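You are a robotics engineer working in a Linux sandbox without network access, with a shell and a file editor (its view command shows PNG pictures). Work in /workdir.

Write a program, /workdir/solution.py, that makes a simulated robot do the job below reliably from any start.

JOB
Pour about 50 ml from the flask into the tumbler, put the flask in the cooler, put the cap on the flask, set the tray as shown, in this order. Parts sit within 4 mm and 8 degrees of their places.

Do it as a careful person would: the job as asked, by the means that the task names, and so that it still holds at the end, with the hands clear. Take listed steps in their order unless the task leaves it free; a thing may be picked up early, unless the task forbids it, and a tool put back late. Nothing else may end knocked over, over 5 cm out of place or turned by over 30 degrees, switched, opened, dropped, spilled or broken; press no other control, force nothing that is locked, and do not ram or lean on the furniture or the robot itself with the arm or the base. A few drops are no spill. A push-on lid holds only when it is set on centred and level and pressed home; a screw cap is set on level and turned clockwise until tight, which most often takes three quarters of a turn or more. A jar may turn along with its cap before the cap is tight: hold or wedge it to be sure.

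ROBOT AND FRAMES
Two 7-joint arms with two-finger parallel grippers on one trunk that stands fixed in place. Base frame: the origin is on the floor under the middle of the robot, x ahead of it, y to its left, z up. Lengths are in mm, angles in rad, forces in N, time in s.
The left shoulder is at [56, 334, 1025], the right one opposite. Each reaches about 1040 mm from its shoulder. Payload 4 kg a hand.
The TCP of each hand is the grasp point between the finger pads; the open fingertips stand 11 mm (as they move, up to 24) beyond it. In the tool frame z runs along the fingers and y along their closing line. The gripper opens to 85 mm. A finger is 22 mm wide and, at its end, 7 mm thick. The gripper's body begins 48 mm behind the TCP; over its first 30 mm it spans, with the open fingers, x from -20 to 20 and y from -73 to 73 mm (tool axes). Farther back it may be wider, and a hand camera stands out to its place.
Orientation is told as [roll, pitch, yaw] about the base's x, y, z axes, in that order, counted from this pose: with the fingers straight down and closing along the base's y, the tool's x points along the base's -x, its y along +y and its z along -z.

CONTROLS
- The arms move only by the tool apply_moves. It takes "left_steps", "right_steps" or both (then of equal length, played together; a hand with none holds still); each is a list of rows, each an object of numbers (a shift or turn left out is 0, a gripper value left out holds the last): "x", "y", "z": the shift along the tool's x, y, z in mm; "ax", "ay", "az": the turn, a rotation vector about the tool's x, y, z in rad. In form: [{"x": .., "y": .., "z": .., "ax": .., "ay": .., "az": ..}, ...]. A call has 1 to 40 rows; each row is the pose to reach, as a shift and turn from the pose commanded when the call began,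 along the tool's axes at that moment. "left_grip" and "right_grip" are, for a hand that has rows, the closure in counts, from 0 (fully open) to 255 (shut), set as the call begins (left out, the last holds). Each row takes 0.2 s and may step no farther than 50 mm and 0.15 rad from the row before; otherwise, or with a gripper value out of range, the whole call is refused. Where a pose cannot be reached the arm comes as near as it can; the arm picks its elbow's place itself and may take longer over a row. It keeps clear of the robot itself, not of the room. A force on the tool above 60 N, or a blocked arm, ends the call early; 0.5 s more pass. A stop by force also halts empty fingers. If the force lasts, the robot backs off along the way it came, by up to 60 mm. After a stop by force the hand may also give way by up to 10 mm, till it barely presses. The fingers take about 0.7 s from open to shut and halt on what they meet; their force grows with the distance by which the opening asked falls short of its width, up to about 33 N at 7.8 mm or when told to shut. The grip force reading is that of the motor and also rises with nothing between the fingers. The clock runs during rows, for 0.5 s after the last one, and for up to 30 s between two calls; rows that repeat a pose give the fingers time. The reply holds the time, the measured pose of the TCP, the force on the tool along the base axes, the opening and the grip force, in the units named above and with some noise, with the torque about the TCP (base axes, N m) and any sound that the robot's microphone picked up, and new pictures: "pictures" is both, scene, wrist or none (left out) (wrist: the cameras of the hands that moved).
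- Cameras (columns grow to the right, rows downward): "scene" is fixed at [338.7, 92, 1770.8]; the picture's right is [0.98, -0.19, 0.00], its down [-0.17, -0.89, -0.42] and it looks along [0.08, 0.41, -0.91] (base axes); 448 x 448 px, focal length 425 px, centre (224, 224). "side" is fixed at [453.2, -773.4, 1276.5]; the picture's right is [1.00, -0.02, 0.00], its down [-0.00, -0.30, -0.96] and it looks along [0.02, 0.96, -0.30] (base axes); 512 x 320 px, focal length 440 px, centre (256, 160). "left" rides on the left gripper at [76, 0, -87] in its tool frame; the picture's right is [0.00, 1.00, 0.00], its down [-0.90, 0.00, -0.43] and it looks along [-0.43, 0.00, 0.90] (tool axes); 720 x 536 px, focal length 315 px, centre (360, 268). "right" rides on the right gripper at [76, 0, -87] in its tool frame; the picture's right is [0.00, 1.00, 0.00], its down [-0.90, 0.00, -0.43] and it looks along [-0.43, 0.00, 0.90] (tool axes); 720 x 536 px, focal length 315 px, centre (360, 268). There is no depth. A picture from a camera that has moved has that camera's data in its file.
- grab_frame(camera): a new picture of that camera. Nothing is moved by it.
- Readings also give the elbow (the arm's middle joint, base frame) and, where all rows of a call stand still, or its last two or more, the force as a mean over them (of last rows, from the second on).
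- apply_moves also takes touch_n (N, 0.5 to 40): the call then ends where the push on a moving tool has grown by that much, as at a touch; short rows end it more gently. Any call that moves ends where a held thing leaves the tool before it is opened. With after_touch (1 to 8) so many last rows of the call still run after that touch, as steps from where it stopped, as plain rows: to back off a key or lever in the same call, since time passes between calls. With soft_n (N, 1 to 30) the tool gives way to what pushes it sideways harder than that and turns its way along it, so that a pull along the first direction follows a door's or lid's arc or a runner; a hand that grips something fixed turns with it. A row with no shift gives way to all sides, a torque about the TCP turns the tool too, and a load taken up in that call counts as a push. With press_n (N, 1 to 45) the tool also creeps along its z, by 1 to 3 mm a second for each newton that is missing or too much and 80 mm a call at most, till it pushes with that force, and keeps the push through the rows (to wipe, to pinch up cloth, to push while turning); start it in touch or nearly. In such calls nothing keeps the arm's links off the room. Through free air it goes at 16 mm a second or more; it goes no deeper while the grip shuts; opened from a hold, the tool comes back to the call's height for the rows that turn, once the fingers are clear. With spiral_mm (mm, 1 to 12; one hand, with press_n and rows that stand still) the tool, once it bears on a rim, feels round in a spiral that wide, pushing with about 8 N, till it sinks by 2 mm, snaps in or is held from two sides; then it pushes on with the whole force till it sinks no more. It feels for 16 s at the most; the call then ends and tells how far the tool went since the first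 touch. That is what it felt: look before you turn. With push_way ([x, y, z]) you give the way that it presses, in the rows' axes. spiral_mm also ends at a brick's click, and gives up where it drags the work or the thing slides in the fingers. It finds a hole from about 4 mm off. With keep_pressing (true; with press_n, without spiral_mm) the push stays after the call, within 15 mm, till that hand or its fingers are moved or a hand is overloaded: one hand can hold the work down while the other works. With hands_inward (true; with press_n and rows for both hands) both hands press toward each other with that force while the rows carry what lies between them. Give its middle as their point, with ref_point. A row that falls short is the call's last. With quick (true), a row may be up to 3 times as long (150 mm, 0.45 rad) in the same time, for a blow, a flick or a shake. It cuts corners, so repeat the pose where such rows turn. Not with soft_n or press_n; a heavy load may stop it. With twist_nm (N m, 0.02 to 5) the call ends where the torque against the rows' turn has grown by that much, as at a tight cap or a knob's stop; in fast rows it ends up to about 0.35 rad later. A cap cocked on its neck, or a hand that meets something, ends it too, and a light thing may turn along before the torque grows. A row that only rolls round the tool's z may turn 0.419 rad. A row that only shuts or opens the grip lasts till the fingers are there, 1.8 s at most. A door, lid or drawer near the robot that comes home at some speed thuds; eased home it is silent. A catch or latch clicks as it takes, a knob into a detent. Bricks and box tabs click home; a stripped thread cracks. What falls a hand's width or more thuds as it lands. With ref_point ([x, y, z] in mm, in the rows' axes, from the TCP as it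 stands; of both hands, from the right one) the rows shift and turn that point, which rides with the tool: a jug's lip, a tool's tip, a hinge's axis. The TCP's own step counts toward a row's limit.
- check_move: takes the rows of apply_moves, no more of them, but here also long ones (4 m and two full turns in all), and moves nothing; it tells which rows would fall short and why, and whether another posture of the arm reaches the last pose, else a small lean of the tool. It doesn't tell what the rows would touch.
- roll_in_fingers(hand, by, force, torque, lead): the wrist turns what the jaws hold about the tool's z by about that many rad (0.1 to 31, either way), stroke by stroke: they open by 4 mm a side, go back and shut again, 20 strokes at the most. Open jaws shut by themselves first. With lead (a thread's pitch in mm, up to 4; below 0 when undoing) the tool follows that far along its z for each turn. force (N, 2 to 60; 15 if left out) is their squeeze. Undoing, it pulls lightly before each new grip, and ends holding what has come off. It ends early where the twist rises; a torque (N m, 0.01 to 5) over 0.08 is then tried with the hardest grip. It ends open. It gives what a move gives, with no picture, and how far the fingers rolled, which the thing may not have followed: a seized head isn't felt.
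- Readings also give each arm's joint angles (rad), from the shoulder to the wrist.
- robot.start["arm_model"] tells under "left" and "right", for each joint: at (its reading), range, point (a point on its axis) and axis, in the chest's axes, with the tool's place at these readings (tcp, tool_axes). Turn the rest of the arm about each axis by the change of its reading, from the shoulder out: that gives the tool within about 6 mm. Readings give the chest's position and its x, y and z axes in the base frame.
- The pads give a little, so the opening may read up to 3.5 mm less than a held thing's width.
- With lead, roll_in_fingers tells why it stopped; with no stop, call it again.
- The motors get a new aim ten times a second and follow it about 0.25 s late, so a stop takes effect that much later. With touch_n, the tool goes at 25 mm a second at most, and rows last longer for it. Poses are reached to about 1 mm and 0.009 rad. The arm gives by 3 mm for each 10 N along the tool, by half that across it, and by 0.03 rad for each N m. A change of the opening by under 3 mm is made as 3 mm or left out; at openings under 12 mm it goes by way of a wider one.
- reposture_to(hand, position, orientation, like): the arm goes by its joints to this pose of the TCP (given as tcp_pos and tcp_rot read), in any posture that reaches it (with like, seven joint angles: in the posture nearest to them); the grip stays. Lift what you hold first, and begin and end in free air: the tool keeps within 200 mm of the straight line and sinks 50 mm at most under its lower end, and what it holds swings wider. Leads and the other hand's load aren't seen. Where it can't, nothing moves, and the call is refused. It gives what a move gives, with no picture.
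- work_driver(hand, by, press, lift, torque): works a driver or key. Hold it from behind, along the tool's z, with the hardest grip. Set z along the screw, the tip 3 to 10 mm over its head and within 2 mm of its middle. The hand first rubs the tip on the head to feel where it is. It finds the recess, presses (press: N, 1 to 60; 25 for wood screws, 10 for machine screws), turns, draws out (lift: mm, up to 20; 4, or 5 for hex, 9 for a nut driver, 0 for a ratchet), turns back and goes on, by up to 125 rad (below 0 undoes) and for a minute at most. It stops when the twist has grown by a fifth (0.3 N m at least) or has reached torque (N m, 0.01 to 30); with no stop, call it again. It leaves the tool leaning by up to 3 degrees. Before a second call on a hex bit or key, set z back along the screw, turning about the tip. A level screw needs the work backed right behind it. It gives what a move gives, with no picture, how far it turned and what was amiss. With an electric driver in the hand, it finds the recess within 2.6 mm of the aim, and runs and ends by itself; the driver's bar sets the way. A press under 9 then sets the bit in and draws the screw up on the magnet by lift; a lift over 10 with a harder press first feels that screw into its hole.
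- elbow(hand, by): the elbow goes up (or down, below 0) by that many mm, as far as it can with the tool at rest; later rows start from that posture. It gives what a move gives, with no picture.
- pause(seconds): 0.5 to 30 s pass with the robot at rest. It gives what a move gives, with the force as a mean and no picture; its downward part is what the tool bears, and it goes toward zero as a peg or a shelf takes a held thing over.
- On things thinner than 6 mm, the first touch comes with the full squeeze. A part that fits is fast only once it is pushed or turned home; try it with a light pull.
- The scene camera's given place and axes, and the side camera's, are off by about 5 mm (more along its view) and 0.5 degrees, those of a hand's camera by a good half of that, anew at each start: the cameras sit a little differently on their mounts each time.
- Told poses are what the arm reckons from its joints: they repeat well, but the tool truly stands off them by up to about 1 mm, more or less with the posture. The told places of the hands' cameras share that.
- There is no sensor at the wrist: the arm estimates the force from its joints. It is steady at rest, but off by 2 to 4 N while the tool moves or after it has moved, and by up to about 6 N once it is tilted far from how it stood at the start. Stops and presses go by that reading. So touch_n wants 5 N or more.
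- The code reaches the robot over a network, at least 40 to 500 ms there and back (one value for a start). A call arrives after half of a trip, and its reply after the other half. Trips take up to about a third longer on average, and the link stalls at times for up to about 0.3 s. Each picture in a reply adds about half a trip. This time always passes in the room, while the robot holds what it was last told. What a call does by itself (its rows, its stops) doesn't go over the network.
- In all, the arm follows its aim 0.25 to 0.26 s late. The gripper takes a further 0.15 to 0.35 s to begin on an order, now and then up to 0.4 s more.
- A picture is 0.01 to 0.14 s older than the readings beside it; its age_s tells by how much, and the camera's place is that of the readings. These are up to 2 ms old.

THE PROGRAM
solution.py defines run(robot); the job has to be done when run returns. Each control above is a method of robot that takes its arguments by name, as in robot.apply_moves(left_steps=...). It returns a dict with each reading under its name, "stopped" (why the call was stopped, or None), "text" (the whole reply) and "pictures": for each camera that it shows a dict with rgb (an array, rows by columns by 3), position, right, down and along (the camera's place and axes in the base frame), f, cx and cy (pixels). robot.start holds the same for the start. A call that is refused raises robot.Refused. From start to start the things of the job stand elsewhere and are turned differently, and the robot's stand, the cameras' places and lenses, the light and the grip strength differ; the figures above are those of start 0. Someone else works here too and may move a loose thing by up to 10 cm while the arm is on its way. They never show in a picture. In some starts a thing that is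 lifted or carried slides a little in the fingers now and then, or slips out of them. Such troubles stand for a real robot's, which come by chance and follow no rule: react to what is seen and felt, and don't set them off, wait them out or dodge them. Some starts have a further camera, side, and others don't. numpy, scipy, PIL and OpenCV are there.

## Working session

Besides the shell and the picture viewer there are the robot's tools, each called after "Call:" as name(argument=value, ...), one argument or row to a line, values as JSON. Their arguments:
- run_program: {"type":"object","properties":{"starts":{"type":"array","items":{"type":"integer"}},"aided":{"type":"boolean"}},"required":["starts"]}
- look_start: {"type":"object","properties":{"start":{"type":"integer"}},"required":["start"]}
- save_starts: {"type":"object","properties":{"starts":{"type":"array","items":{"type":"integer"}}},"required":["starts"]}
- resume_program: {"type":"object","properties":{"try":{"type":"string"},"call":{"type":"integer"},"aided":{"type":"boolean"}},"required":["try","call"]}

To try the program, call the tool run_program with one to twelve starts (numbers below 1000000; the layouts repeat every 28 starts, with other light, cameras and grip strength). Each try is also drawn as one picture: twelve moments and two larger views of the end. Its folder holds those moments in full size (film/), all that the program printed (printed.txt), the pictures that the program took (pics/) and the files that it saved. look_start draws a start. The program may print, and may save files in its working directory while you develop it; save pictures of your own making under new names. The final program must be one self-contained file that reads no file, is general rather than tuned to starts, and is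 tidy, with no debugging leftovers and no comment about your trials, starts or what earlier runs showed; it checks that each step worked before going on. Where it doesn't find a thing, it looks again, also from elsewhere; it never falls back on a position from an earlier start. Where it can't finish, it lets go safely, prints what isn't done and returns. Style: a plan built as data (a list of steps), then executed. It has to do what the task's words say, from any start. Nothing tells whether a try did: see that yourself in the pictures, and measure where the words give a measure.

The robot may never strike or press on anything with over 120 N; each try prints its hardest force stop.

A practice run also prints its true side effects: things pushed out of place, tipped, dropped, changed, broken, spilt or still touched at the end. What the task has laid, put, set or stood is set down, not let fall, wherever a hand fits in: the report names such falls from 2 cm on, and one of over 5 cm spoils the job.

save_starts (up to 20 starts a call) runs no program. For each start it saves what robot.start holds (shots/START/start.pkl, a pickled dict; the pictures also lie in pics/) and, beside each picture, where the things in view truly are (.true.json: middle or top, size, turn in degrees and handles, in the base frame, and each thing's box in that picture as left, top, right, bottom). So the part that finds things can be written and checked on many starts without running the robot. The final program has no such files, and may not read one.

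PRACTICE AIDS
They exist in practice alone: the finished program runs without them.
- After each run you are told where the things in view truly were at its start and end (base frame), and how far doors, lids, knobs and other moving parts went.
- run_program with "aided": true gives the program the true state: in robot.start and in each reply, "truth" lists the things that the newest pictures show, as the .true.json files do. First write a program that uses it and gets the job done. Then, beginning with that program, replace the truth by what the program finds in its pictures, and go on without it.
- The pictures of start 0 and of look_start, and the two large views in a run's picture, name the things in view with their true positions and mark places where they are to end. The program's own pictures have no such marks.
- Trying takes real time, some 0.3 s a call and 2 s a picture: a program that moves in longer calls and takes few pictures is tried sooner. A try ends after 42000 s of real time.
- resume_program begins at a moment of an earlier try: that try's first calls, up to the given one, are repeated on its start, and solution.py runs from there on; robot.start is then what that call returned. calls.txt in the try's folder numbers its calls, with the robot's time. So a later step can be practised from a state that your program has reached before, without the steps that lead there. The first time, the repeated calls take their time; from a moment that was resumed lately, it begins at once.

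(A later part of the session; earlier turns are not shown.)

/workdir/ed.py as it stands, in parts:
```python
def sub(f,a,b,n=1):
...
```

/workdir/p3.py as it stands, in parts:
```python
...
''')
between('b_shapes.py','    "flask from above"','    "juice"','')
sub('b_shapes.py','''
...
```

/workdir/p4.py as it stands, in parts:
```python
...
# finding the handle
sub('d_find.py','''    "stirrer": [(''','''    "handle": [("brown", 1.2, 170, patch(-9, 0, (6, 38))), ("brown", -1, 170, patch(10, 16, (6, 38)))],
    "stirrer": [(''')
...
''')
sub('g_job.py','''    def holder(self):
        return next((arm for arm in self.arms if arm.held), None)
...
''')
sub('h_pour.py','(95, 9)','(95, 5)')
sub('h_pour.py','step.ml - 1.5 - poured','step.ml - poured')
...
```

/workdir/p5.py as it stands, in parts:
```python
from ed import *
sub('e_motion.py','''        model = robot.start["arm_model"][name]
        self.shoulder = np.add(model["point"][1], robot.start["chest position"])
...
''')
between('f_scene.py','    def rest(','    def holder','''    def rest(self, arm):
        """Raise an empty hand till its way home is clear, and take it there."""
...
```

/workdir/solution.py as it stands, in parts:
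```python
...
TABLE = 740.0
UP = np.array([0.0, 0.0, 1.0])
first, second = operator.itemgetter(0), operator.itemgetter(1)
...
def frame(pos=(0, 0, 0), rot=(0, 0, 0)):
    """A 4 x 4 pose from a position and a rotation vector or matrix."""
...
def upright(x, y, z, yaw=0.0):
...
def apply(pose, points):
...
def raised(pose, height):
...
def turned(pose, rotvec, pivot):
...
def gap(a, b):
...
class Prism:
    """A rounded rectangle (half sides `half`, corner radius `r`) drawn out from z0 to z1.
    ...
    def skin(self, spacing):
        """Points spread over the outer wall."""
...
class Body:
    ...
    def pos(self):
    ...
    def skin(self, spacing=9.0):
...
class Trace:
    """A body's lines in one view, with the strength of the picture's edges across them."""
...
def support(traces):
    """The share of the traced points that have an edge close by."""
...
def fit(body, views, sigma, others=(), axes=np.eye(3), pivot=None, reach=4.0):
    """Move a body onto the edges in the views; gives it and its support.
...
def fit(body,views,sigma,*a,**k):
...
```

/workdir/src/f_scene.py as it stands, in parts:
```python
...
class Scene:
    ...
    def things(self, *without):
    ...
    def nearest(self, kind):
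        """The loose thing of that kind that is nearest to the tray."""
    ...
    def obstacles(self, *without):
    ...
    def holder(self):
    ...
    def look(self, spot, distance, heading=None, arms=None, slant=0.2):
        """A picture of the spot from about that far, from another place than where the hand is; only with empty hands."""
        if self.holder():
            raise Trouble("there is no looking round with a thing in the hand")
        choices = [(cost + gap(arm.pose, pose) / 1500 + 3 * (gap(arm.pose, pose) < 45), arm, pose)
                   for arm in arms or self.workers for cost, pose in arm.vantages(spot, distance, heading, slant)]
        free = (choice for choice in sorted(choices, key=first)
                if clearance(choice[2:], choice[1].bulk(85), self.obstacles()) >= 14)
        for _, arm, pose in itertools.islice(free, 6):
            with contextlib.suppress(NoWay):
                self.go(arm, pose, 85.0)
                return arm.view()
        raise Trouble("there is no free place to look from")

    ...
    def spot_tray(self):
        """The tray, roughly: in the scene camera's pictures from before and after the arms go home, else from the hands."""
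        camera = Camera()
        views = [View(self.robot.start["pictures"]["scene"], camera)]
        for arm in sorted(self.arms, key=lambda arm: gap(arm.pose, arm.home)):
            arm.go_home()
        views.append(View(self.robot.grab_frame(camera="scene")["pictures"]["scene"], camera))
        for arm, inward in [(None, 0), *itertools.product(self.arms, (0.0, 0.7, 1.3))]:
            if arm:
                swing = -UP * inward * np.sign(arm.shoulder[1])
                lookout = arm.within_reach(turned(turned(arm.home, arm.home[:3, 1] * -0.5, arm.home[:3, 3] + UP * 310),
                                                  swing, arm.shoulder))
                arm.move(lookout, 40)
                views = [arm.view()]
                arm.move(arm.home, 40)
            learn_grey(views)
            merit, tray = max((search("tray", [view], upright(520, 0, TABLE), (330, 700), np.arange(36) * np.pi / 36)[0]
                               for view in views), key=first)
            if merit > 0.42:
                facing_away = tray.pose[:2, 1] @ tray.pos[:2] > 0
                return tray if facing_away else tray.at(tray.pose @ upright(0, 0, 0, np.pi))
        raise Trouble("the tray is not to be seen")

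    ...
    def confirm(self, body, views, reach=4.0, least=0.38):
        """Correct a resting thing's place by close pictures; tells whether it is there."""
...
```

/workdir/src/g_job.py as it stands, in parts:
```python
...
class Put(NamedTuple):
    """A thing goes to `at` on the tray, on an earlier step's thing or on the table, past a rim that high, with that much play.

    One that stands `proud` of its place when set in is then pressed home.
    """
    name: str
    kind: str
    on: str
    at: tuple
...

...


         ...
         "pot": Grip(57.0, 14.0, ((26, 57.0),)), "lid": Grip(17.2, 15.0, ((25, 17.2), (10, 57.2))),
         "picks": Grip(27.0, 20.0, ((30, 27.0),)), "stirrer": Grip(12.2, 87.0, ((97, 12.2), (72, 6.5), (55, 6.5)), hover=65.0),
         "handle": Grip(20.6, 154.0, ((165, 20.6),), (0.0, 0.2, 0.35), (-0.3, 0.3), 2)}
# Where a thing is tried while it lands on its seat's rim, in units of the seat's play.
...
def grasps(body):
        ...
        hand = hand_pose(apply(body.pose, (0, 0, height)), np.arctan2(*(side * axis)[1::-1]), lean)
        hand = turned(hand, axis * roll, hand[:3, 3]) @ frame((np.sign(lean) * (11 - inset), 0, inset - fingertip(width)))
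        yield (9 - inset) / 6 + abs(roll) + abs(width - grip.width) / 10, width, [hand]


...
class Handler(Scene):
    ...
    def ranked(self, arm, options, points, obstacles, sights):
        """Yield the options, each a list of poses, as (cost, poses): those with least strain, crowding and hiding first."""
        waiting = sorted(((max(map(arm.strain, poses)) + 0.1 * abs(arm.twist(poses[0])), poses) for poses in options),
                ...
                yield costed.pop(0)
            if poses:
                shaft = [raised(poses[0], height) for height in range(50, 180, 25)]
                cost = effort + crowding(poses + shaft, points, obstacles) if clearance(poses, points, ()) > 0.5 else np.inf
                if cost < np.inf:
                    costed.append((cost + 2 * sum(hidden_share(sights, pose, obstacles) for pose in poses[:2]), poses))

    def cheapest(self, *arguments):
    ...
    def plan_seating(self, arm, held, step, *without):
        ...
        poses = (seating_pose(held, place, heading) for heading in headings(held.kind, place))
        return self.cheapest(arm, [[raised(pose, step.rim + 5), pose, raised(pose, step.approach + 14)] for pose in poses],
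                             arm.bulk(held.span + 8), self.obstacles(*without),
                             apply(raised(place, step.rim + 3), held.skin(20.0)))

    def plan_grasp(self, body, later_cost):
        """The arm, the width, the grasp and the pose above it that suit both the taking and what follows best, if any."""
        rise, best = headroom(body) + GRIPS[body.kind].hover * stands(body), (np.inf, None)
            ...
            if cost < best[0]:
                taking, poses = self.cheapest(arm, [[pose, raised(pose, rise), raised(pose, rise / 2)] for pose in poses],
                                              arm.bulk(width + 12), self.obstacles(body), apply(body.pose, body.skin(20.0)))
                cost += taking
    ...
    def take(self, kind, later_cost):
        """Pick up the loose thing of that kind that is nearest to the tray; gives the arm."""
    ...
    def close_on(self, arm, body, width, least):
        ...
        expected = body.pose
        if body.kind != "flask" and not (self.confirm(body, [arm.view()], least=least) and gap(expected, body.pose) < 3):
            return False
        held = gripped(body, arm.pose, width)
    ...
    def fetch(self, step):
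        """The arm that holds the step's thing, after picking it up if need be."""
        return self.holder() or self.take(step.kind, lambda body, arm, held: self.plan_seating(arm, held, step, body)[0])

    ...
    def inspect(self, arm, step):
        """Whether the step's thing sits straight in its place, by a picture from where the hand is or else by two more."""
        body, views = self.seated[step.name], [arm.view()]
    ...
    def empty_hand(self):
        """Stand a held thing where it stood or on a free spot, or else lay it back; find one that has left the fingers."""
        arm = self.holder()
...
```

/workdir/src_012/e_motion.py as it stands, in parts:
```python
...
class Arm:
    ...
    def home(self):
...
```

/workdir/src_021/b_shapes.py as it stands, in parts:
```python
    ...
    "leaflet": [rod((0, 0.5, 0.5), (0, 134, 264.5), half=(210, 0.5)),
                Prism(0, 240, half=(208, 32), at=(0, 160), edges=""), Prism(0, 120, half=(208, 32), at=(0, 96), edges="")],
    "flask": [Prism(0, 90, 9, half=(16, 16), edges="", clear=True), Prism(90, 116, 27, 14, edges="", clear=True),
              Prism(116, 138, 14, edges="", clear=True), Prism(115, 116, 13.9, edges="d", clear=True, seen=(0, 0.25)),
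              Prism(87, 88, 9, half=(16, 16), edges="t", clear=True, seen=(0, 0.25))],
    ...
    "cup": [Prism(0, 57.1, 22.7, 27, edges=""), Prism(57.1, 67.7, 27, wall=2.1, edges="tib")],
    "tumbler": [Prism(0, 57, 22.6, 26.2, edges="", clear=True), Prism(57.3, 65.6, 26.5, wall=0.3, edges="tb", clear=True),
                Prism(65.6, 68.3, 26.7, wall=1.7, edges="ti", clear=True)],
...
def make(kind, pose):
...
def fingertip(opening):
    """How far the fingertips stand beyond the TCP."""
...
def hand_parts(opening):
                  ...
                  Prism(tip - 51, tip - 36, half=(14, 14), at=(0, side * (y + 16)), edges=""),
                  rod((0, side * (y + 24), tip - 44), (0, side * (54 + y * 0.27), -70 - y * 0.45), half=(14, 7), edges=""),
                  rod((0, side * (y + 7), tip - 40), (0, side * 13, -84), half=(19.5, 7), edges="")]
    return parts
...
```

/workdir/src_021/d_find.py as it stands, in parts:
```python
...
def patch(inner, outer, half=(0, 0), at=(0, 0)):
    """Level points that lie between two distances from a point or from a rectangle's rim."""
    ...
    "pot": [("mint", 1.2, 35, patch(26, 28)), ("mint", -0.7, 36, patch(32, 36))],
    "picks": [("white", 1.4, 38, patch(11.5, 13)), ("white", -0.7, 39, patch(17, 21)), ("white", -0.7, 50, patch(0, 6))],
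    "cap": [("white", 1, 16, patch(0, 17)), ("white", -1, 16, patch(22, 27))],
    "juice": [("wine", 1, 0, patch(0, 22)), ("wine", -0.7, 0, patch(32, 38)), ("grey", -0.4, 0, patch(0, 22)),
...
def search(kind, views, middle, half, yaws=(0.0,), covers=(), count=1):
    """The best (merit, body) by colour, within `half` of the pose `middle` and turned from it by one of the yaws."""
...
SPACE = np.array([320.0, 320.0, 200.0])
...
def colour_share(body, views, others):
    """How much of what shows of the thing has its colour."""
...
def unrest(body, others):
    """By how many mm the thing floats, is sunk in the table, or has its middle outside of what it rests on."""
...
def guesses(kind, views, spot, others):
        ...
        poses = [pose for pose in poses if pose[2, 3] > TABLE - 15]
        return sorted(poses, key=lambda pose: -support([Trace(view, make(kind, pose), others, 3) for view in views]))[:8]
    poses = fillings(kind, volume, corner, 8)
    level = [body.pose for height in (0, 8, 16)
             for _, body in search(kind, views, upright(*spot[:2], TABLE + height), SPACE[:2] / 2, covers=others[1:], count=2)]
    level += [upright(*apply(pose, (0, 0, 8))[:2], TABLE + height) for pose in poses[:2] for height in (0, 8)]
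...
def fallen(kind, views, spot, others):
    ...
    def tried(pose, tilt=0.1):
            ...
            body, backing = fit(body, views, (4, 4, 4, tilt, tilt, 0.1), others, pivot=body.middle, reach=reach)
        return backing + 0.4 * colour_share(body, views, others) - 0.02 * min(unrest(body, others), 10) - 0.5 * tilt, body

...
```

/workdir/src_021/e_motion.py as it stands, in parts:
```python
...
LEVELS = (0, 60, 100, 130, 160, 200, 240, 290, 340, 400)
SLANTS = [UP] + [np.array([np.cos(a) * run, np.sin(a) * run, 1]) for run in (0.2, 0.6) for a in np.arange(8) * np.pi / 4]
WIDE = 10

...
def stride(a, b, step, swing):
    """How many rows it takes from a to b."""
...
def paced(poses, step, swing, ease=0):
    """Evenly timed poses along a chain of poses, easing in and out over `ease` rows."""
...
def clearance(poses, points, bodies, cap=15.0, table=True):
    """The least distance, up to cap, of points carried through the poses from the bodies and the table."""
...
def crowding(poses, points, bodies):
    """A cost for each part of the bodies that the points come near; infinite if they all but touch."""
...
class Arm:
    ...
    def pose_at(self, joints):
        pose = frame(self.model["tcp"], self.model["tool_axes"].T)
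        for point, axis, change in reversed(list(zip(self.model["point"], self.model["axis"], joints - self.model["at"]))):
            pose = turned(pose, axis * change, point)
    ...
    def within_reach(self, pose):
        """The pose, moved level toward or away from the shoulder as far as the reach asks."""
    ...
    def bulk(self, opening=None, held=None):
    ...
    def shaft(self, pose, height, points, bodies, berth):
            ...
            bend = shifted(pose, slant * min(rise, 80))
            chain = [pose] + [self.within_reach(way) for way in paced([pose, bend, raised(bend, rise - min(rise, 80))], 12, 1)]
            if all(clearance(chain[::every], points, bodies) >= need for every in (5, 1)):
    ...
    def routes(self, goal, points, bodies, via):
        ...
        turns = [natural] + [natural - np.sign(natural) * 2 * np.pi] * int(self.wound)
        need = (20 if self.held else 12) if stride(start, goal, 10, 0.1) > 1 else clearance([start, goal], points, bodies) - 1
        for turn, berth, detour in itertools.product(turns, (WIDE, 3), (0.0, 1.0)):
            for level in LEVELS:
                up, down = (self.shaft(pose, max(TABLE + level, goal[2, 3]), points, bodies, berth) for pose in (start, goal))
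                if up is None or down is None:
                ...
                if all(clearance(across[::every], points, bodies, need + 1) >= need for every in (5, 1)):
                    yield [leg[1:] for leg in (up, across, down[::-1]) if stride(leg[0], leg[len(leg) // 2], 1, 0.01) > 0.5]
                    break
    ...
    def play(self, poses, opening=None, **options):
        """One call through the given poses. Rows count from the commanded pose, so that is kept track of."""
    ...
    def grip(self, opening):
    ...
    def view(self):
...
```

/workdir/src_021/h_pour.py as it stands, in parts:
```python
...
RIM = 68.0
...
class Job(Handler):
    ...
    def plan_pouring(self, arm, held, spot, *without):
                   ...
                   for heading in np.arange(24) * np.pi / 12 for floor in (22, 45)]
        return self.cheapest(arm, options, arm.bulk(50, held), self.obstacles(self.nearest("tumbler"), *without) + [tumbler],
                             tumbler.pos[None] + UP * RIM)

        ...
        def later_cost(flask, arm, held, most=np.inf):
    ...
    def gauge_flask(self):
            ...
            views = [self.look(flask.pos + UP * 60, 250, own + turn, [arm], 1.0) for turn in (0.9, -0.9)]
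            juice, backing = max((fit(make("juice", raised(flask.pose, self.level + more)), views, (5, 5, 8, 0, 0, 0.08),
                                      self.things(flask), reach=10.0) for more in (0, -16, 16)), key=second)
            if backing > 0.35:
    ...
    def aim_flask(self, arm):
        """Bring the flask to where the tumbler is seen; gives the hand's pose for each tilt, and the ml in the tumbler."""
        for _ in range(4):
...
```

```bash
cd /workdir; python - <<'E'
from ed import *
sub('b_shapes.py','''                Prism(0, 240, half=(208, 32), at=(0, 160), edges=""), Prism(0, 120, half=(208, 32), at=(0, 96), edges="")],''','''                Prism(0, 240, half=(208, 32), at=(0, 160), edges=""),
                Prism(0, 120, half=(208, 32), at=(0, 96), edges="")],''')
sub('b_shapes.py','''edges="", clear=True), Prism(57.3, 65.6, 26.5, wall=0.3, edges="tb", clear=True),''','''edges="", clear=True),
                Prism(57.3, 65.6, 26.5, wall=0.3, edges="tb", clear=True),''')
sub('b_shapes.py','''-70 - y * 0.45), half=(14, 7), edges=""),''','''-70 - y * 0.45),
                      half=(14, 7), edges=""),''')
sub('d_find.py','''("white", -0.7, 39, patch(17, 21)), ("white", -0.7, 50, patch(0, 6))],''','''("white", -0.7, 39, patch(17, 21)),
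              ("white", -0.7, 50, patch(0, 6))],''')
sub('d_find.py','''        return sorted(poses, key=lambda pose: -support([Trace(view, make(kind, pose), others, 3) for view in views]))[:8]''','''        poses.sort(key=lambda pose: -support([Trace(view, make(kind, pose), others, 3) for view in views]))
        return poses[:8]''')
sub('d_find.py','''    level = [body.pose for height in (0, 8, 16)
             for _, body in search(kind, views, upright(*spot[:2], TABLE + height), SPACE[:2] / 2, covers=others[1:], count=2)]''','''    planes = [upright(*spot[:2], TABLE + height) for height in (0, 8, 16)]
    level = [body.pose for plane in planes
             for _, body in search(kind, views, plane, SPACE[:2] / 2, covers=others[1:], count=2)]''')
sub('d_find.py','''        return backing + 0.4 * colour_share(body, views, others) - 0.02 * min(unrest(body, others), 10) - 0.5 * tilt, body''','''        doubt = 0.02 * min(unrest(body, others), 10) + 0.5 * tilt
        return backing + 0.4 * colour_share(body, views, others) - doubt, body''')
sub('e_motion.py','''run, 1]) for run in (0.2, 0.6) for a''','''run, 1])
                 for run in (0.2, 0.6) for a''')
sub('e_motion.py','''        for point, axis, change in reversed(list(zip(self.model["point"], self.model["axis"], joints - self.model["at"]))):''','''        links = zip(self.model["point"], self.model["axis"], joints - self.model["at"])
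        for point, axis, change in reversed(list(links)):''')
sub('e_motion.py','''            chain = [pose] + [self.within_reach(way) for way in paced([pose, bend, raised(bend, rise - min(rise, 80))], 12, 1)]''','''            top = raised(bend, rise - min(rise, 80))
            chain = [pose] + [self.within_reach(way) for way in paced([pose, bend, top], 12, 1)]''')
sub('e_motion.py','''        need = (20 if self.held else 12) if stride(start, goal, 10, 0.1) > 1 else clearance([start, goal], points, bodies) - 1''','''        far = stride(start, goal, 10, 0.1) > 1
        need = (20 if self.held else 12) if far else clearance([start, goal], points, bodies) - 1''')
sub('e_motion.py','''                up, down = (self.shaft(pose, max(TABLE + level, goal[2, 3]), points, bodies, berth) for pose in (start, goal))''','''                height = max(TABLE + level, goal[2, 3])
                up, down = (self.shaft(pose, height, points, bodies, berth) for pose in (start, goal))''')
sub('e_motion.py','''                    yield [leg[1:] for leg in (up, across, down[::-1]) if stride(leg[0], leg[len(leg) // 2], 1, 0.01) > 0.5]''','''                    legs = up, across, down[::-1]
                    yield [leg[1:] for leg in legs if stride(leg[0], leg[len(leg) // 2], 1, 0.01) > 0.5]''')
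sub('f_scene.py','''A picture of the spot from about that far, from another place than where the hand is; only with empty hands.''','''A picture of the spot from about that far, and not from where the hand is now; only with empty hands.''')
sub('f_scene.py','''The tray, roughly: in the scene camera's pictures from before and after the arms go home, else from the hands.''','''The tray, roughly: by the scene camera before and after the arms go home, or else by the hands' cameras.''')
sub('g_job.py','''A thing goes to `at` on the tray, on an earlier step's thing or on the table, past a rim that high, with that much play.

    One that stands `proud` of its place when set in is then pressed home.''','''A thing goes to `at` on the tray, on an earlier step's thing or on the table.

    It passes a rim that high with that much play. One that then stands `proud` of its place is pressed home.''')
sub('g_job.py','''((30, 27.0),)), "stirrer":''','''((30, 27.0),)),
         "stirrer":''')
sub('g_job.py','''        hand = turned(hand, axis * roll, hand[:3, 3]) @ frame((np.sign(lean) * (11 - inset), 0, inset - fingertip(width)))
        yield (9 - inset) / 6 + abs(roll) + abs(width - grip.width) / 10, width, [hand]''','''        back = frame((np.sign(lean) * (11 - inset), 0, inset - fingertip(width)))
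        cost = (9 - inset) / 6 + abs(roll) + abs(width - grip.width) / 10
        yield cost, width, [turned(hand, axis * roll, hand[:3, 3]) @ back]''')
sub('g_job.py','''Yield the options, each a list of poses, as (cost, poses): those with least strain, crowding and hiding first.''','''Yield the options, each a list of poses, as (cost, poses): least strain, crowding and hiding first.''')
sub('g_job.py','''            if poses:
                shaft = [raised(poses[0], height) for height in range(50, 180, 25)]
                cost = effort + crowding(poses + shaft, points, obstacles) if clearance(poses, points, ()) > 0.5 else np.inf
''','''            if poses and clearance(poses, points, ()) > 0.5:
                shaft = [raised(poses[0], height) for height in range(50, 180, 25)]
                cost = effort + crowding(poses + shaft, points, obstacles)
''')
sub('g_job.py','''        return self.cheapest(arm, [[raised(pose, step.rim + 5), pose, raised(pose, step.approach + 14)] for pose in poses],
                             arm.bulk(held.span + 8), self.obstacles(*without),''','''        options = [[raised(pose, step.rim + 5), pose, raised(pose, step.approach + 14)] for pose in poses]
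        return self.cheapest(arm, options, arm.bulk(held.span + 8), self.obstacles(*without),''')
sub('g_job.py','''The arm, the width, the grasp and the pose above it that suit both the taking and what follows best, if any.''','''The arm, width, grasp and pose above it that best suit both the taking and what follows, if any.''')
sub('g_job.py','''                taking, poses = self.cheapest(arm, [[pose, raised(pose, rise), raised(pose, rise / 2)] for pose in poses],
                                              arm.bulk(width + 12), self.obstacles(body), apply(body.pose, body.skin(20.0)))''','''                options = [[pose, raised(pose, rise), raised(pose, rise / 2)] for pose in poses]
                taking, poses = self.cheapest(arm, options, arm.bulk(width + 12), self.obstacles(body),
                                              apply(body.pose, body.skin(20.0)))''')
sub('g_job.py','''        if body.kind != "flask" and not (self.confirm(body, [arm.view()], least=least) and gap(expected, body.pose) < 3):
            return False''','''        seen = body.kind == "flask" or self.confirm(body, [arm.view()], least=least)
        if not seen or gap(expected, body.pose) >= 3:
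            return False''')
sub('g_job.py','''        return self.holder() or self.take(step.kind, lambda body, arm, held: self.plan_seating(arm, held, step, body)[0])''','''        def later_cost(body, arm, held):
            return self.plan_seating(arm, held, step, body)[0]

        return self.holder() or self.take(step.kind, later_cost)''')
sub('g_job.py','''Whether the step's thing sits straight in its place, by a picture from where the hand is or else by two more.''','''Whether the step's thing sits straight in its place; if one picture cannot tell, two more are taken.''')
sub('g_job.py','''Stand a held thing where it stood or on a free spot, or else lay it back; find one that has left the fingers.''','''Stand a held thing where it stood or on a free spot, or else lay it back; find one that has slipped out.''')
sub('h_pour.py','''        return self.cheapest(arm, options, arm.bulk(50, held), self.obstacles(self.nearest("tumbler"), *without) + [tumbler],
                             tumbler.pos[None] + UP * RIM)''','''        obstacles = self.obstacles(self.nearest("tumbler"), *without) + [tumbler]
        return self.cheapest(arm, options, arm.bulk(50, held), obstacles, tumbler.pos[None] + UP * RIM)''')
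sub('h_pour.py','''            juice, backing = max((fit(make("juice", raised(flask.pose, self.level + more)), views, (5, 5, 8, 0, 0, 0.08),
                                      self.things(flask), reach=10.0) for more in (0, -16, 16)), key=second)''','''            tops = [make("juice", raised(flask.pose, self.level + more)) for more in (0, -16, 16)]
            juice, backing = max((fit(top, views, (5, 5, 8, 0, 0, 0.08), self.things(flask), reach=10.0)
                                  for top in tops), key=second)''')
sub('h_pour.py','''Bring the flask to where the tumbler is seen; gives the hand's pose for each tilt, and the ml in the tumbler.''','''Bring the flask to the tumbler; gives the hand's pose for each tilt, and the ml in the tumbler.''')
E
awk 'length>120{print FILENAME":"FNR": "$0}' src/*.py; cat src/*.py > solution.py; python -c "import solution"; cat fake.py | head -40; timeout 500 python fake.py 0 3 2>&1 | tail -8 | cut -c1-250
```

```text
"""planner-only dry run on all layouts"""
import sys,time,pickle
import dev
from dev import *
import truth
class R:
    class Refused(Exception): pass
    def __init__(s,n):
        s.start=pickle.load(open(f'shots/{n}/start.pkl','rb')); s.P={h:tool_pose(s.start,h) for h in('left','right')}; s.w={h:85. for h in s.P}; s.rows=0; s.job=None; s.low=99
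    def rep(s):
        o={'stopped':None,'text':'','heard':'snap'}
        for h,P in s.P.items():
            o[h+'_tcp_pos']=P[:3,3].copy(); o[h+'_tcp_rot']=Rotation.from_matrix(P[:3,:3]@np.diag([-1.,1,-1])).as_euler('xyz'); o[h+'_grip_width']=s.w[h]; o[h+'_joint angles']=[0,1,0,1,0,1,0]; o[h+'_elbow']=[0,0,2000]
        return o
    def apply_moves(s,**k):
        for h in s.P:
            if h+'_steps' in k:
                r=k[h+'_steps']; s.rows+=len(r); assert len(r)<=40; last=np.eye(4)
                for x in r:
                    T=frame([x[c] for c in 'xyz'],[x['a'+c] for c in 'xyz'])
                    if stride(last,T,50,.15)>1: raise s.Refused('step')
                    last=T
                s.P[h]=s.P[h]@T
                if h+'_grip' in k: s.w[h]=85.7-.337*k[h+'_grip'] if k[h+'_grip']<250 else s.want
        return s.rep()
    def check_move(s,**k): return s.rep()
    def reposture_to(s,hand,position,orientation,like):
        s.P[hand]=tool_pose({hand+'_tcp_pos':position,hand+'_tcp_rot':orientation},hand); return s.rep()
def setup(n):
    r=R(n); j=Job(r); T=truth.things(n); B=truebodies(T); seen=[]
    for b in B:
        if not any(o.kind==b.kind and gap(o.pose,b.pose)<8 for o in seen): seen.append(b)
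    j.tray=[b for b in seen if b.kind=='tray'][0]; j.loose=[b for b in seen if b.kind not in('tray','block')]
    h=[b for b in j.loose if b.kind=='handle'][0]; st=[b for b in j.loose if b.kind=='stirrer'][0]
    if unapply(h.pose,st.pos)[0]<0: h.pose=h.pose@upright(0,0,0,np.pi)
    j.loose.append(make('block',h.pose@upright(18,0,-5)))
    tb,lf,cap=L('tmp/rooms.pkl')[n]
    if n in(22,23): tb=tb@upright(0,-15 if n==22 else -35,0)
    if n in(20,22): lf=tb@upright(8,70,0)
    j.table=make('table',tb); j.room=make('neighbours',tb); j.leaflet=make('leaflet',lf)
  File "/workdir/fake.py", line 74, in <module>
    try: carry_out(j,s); o.append(f'{j.note}:{j.cost:.1f}')
         ~~~~~~~~~^^^^^
  File "<string>", line 2031, in carry_out
  File "<string>", line 1824, in recover
  File "<string>", line 1433, in review
  File "<string>", line 429, in __init__
AttributeError: type object 'V' has no attribute 'eye'
```

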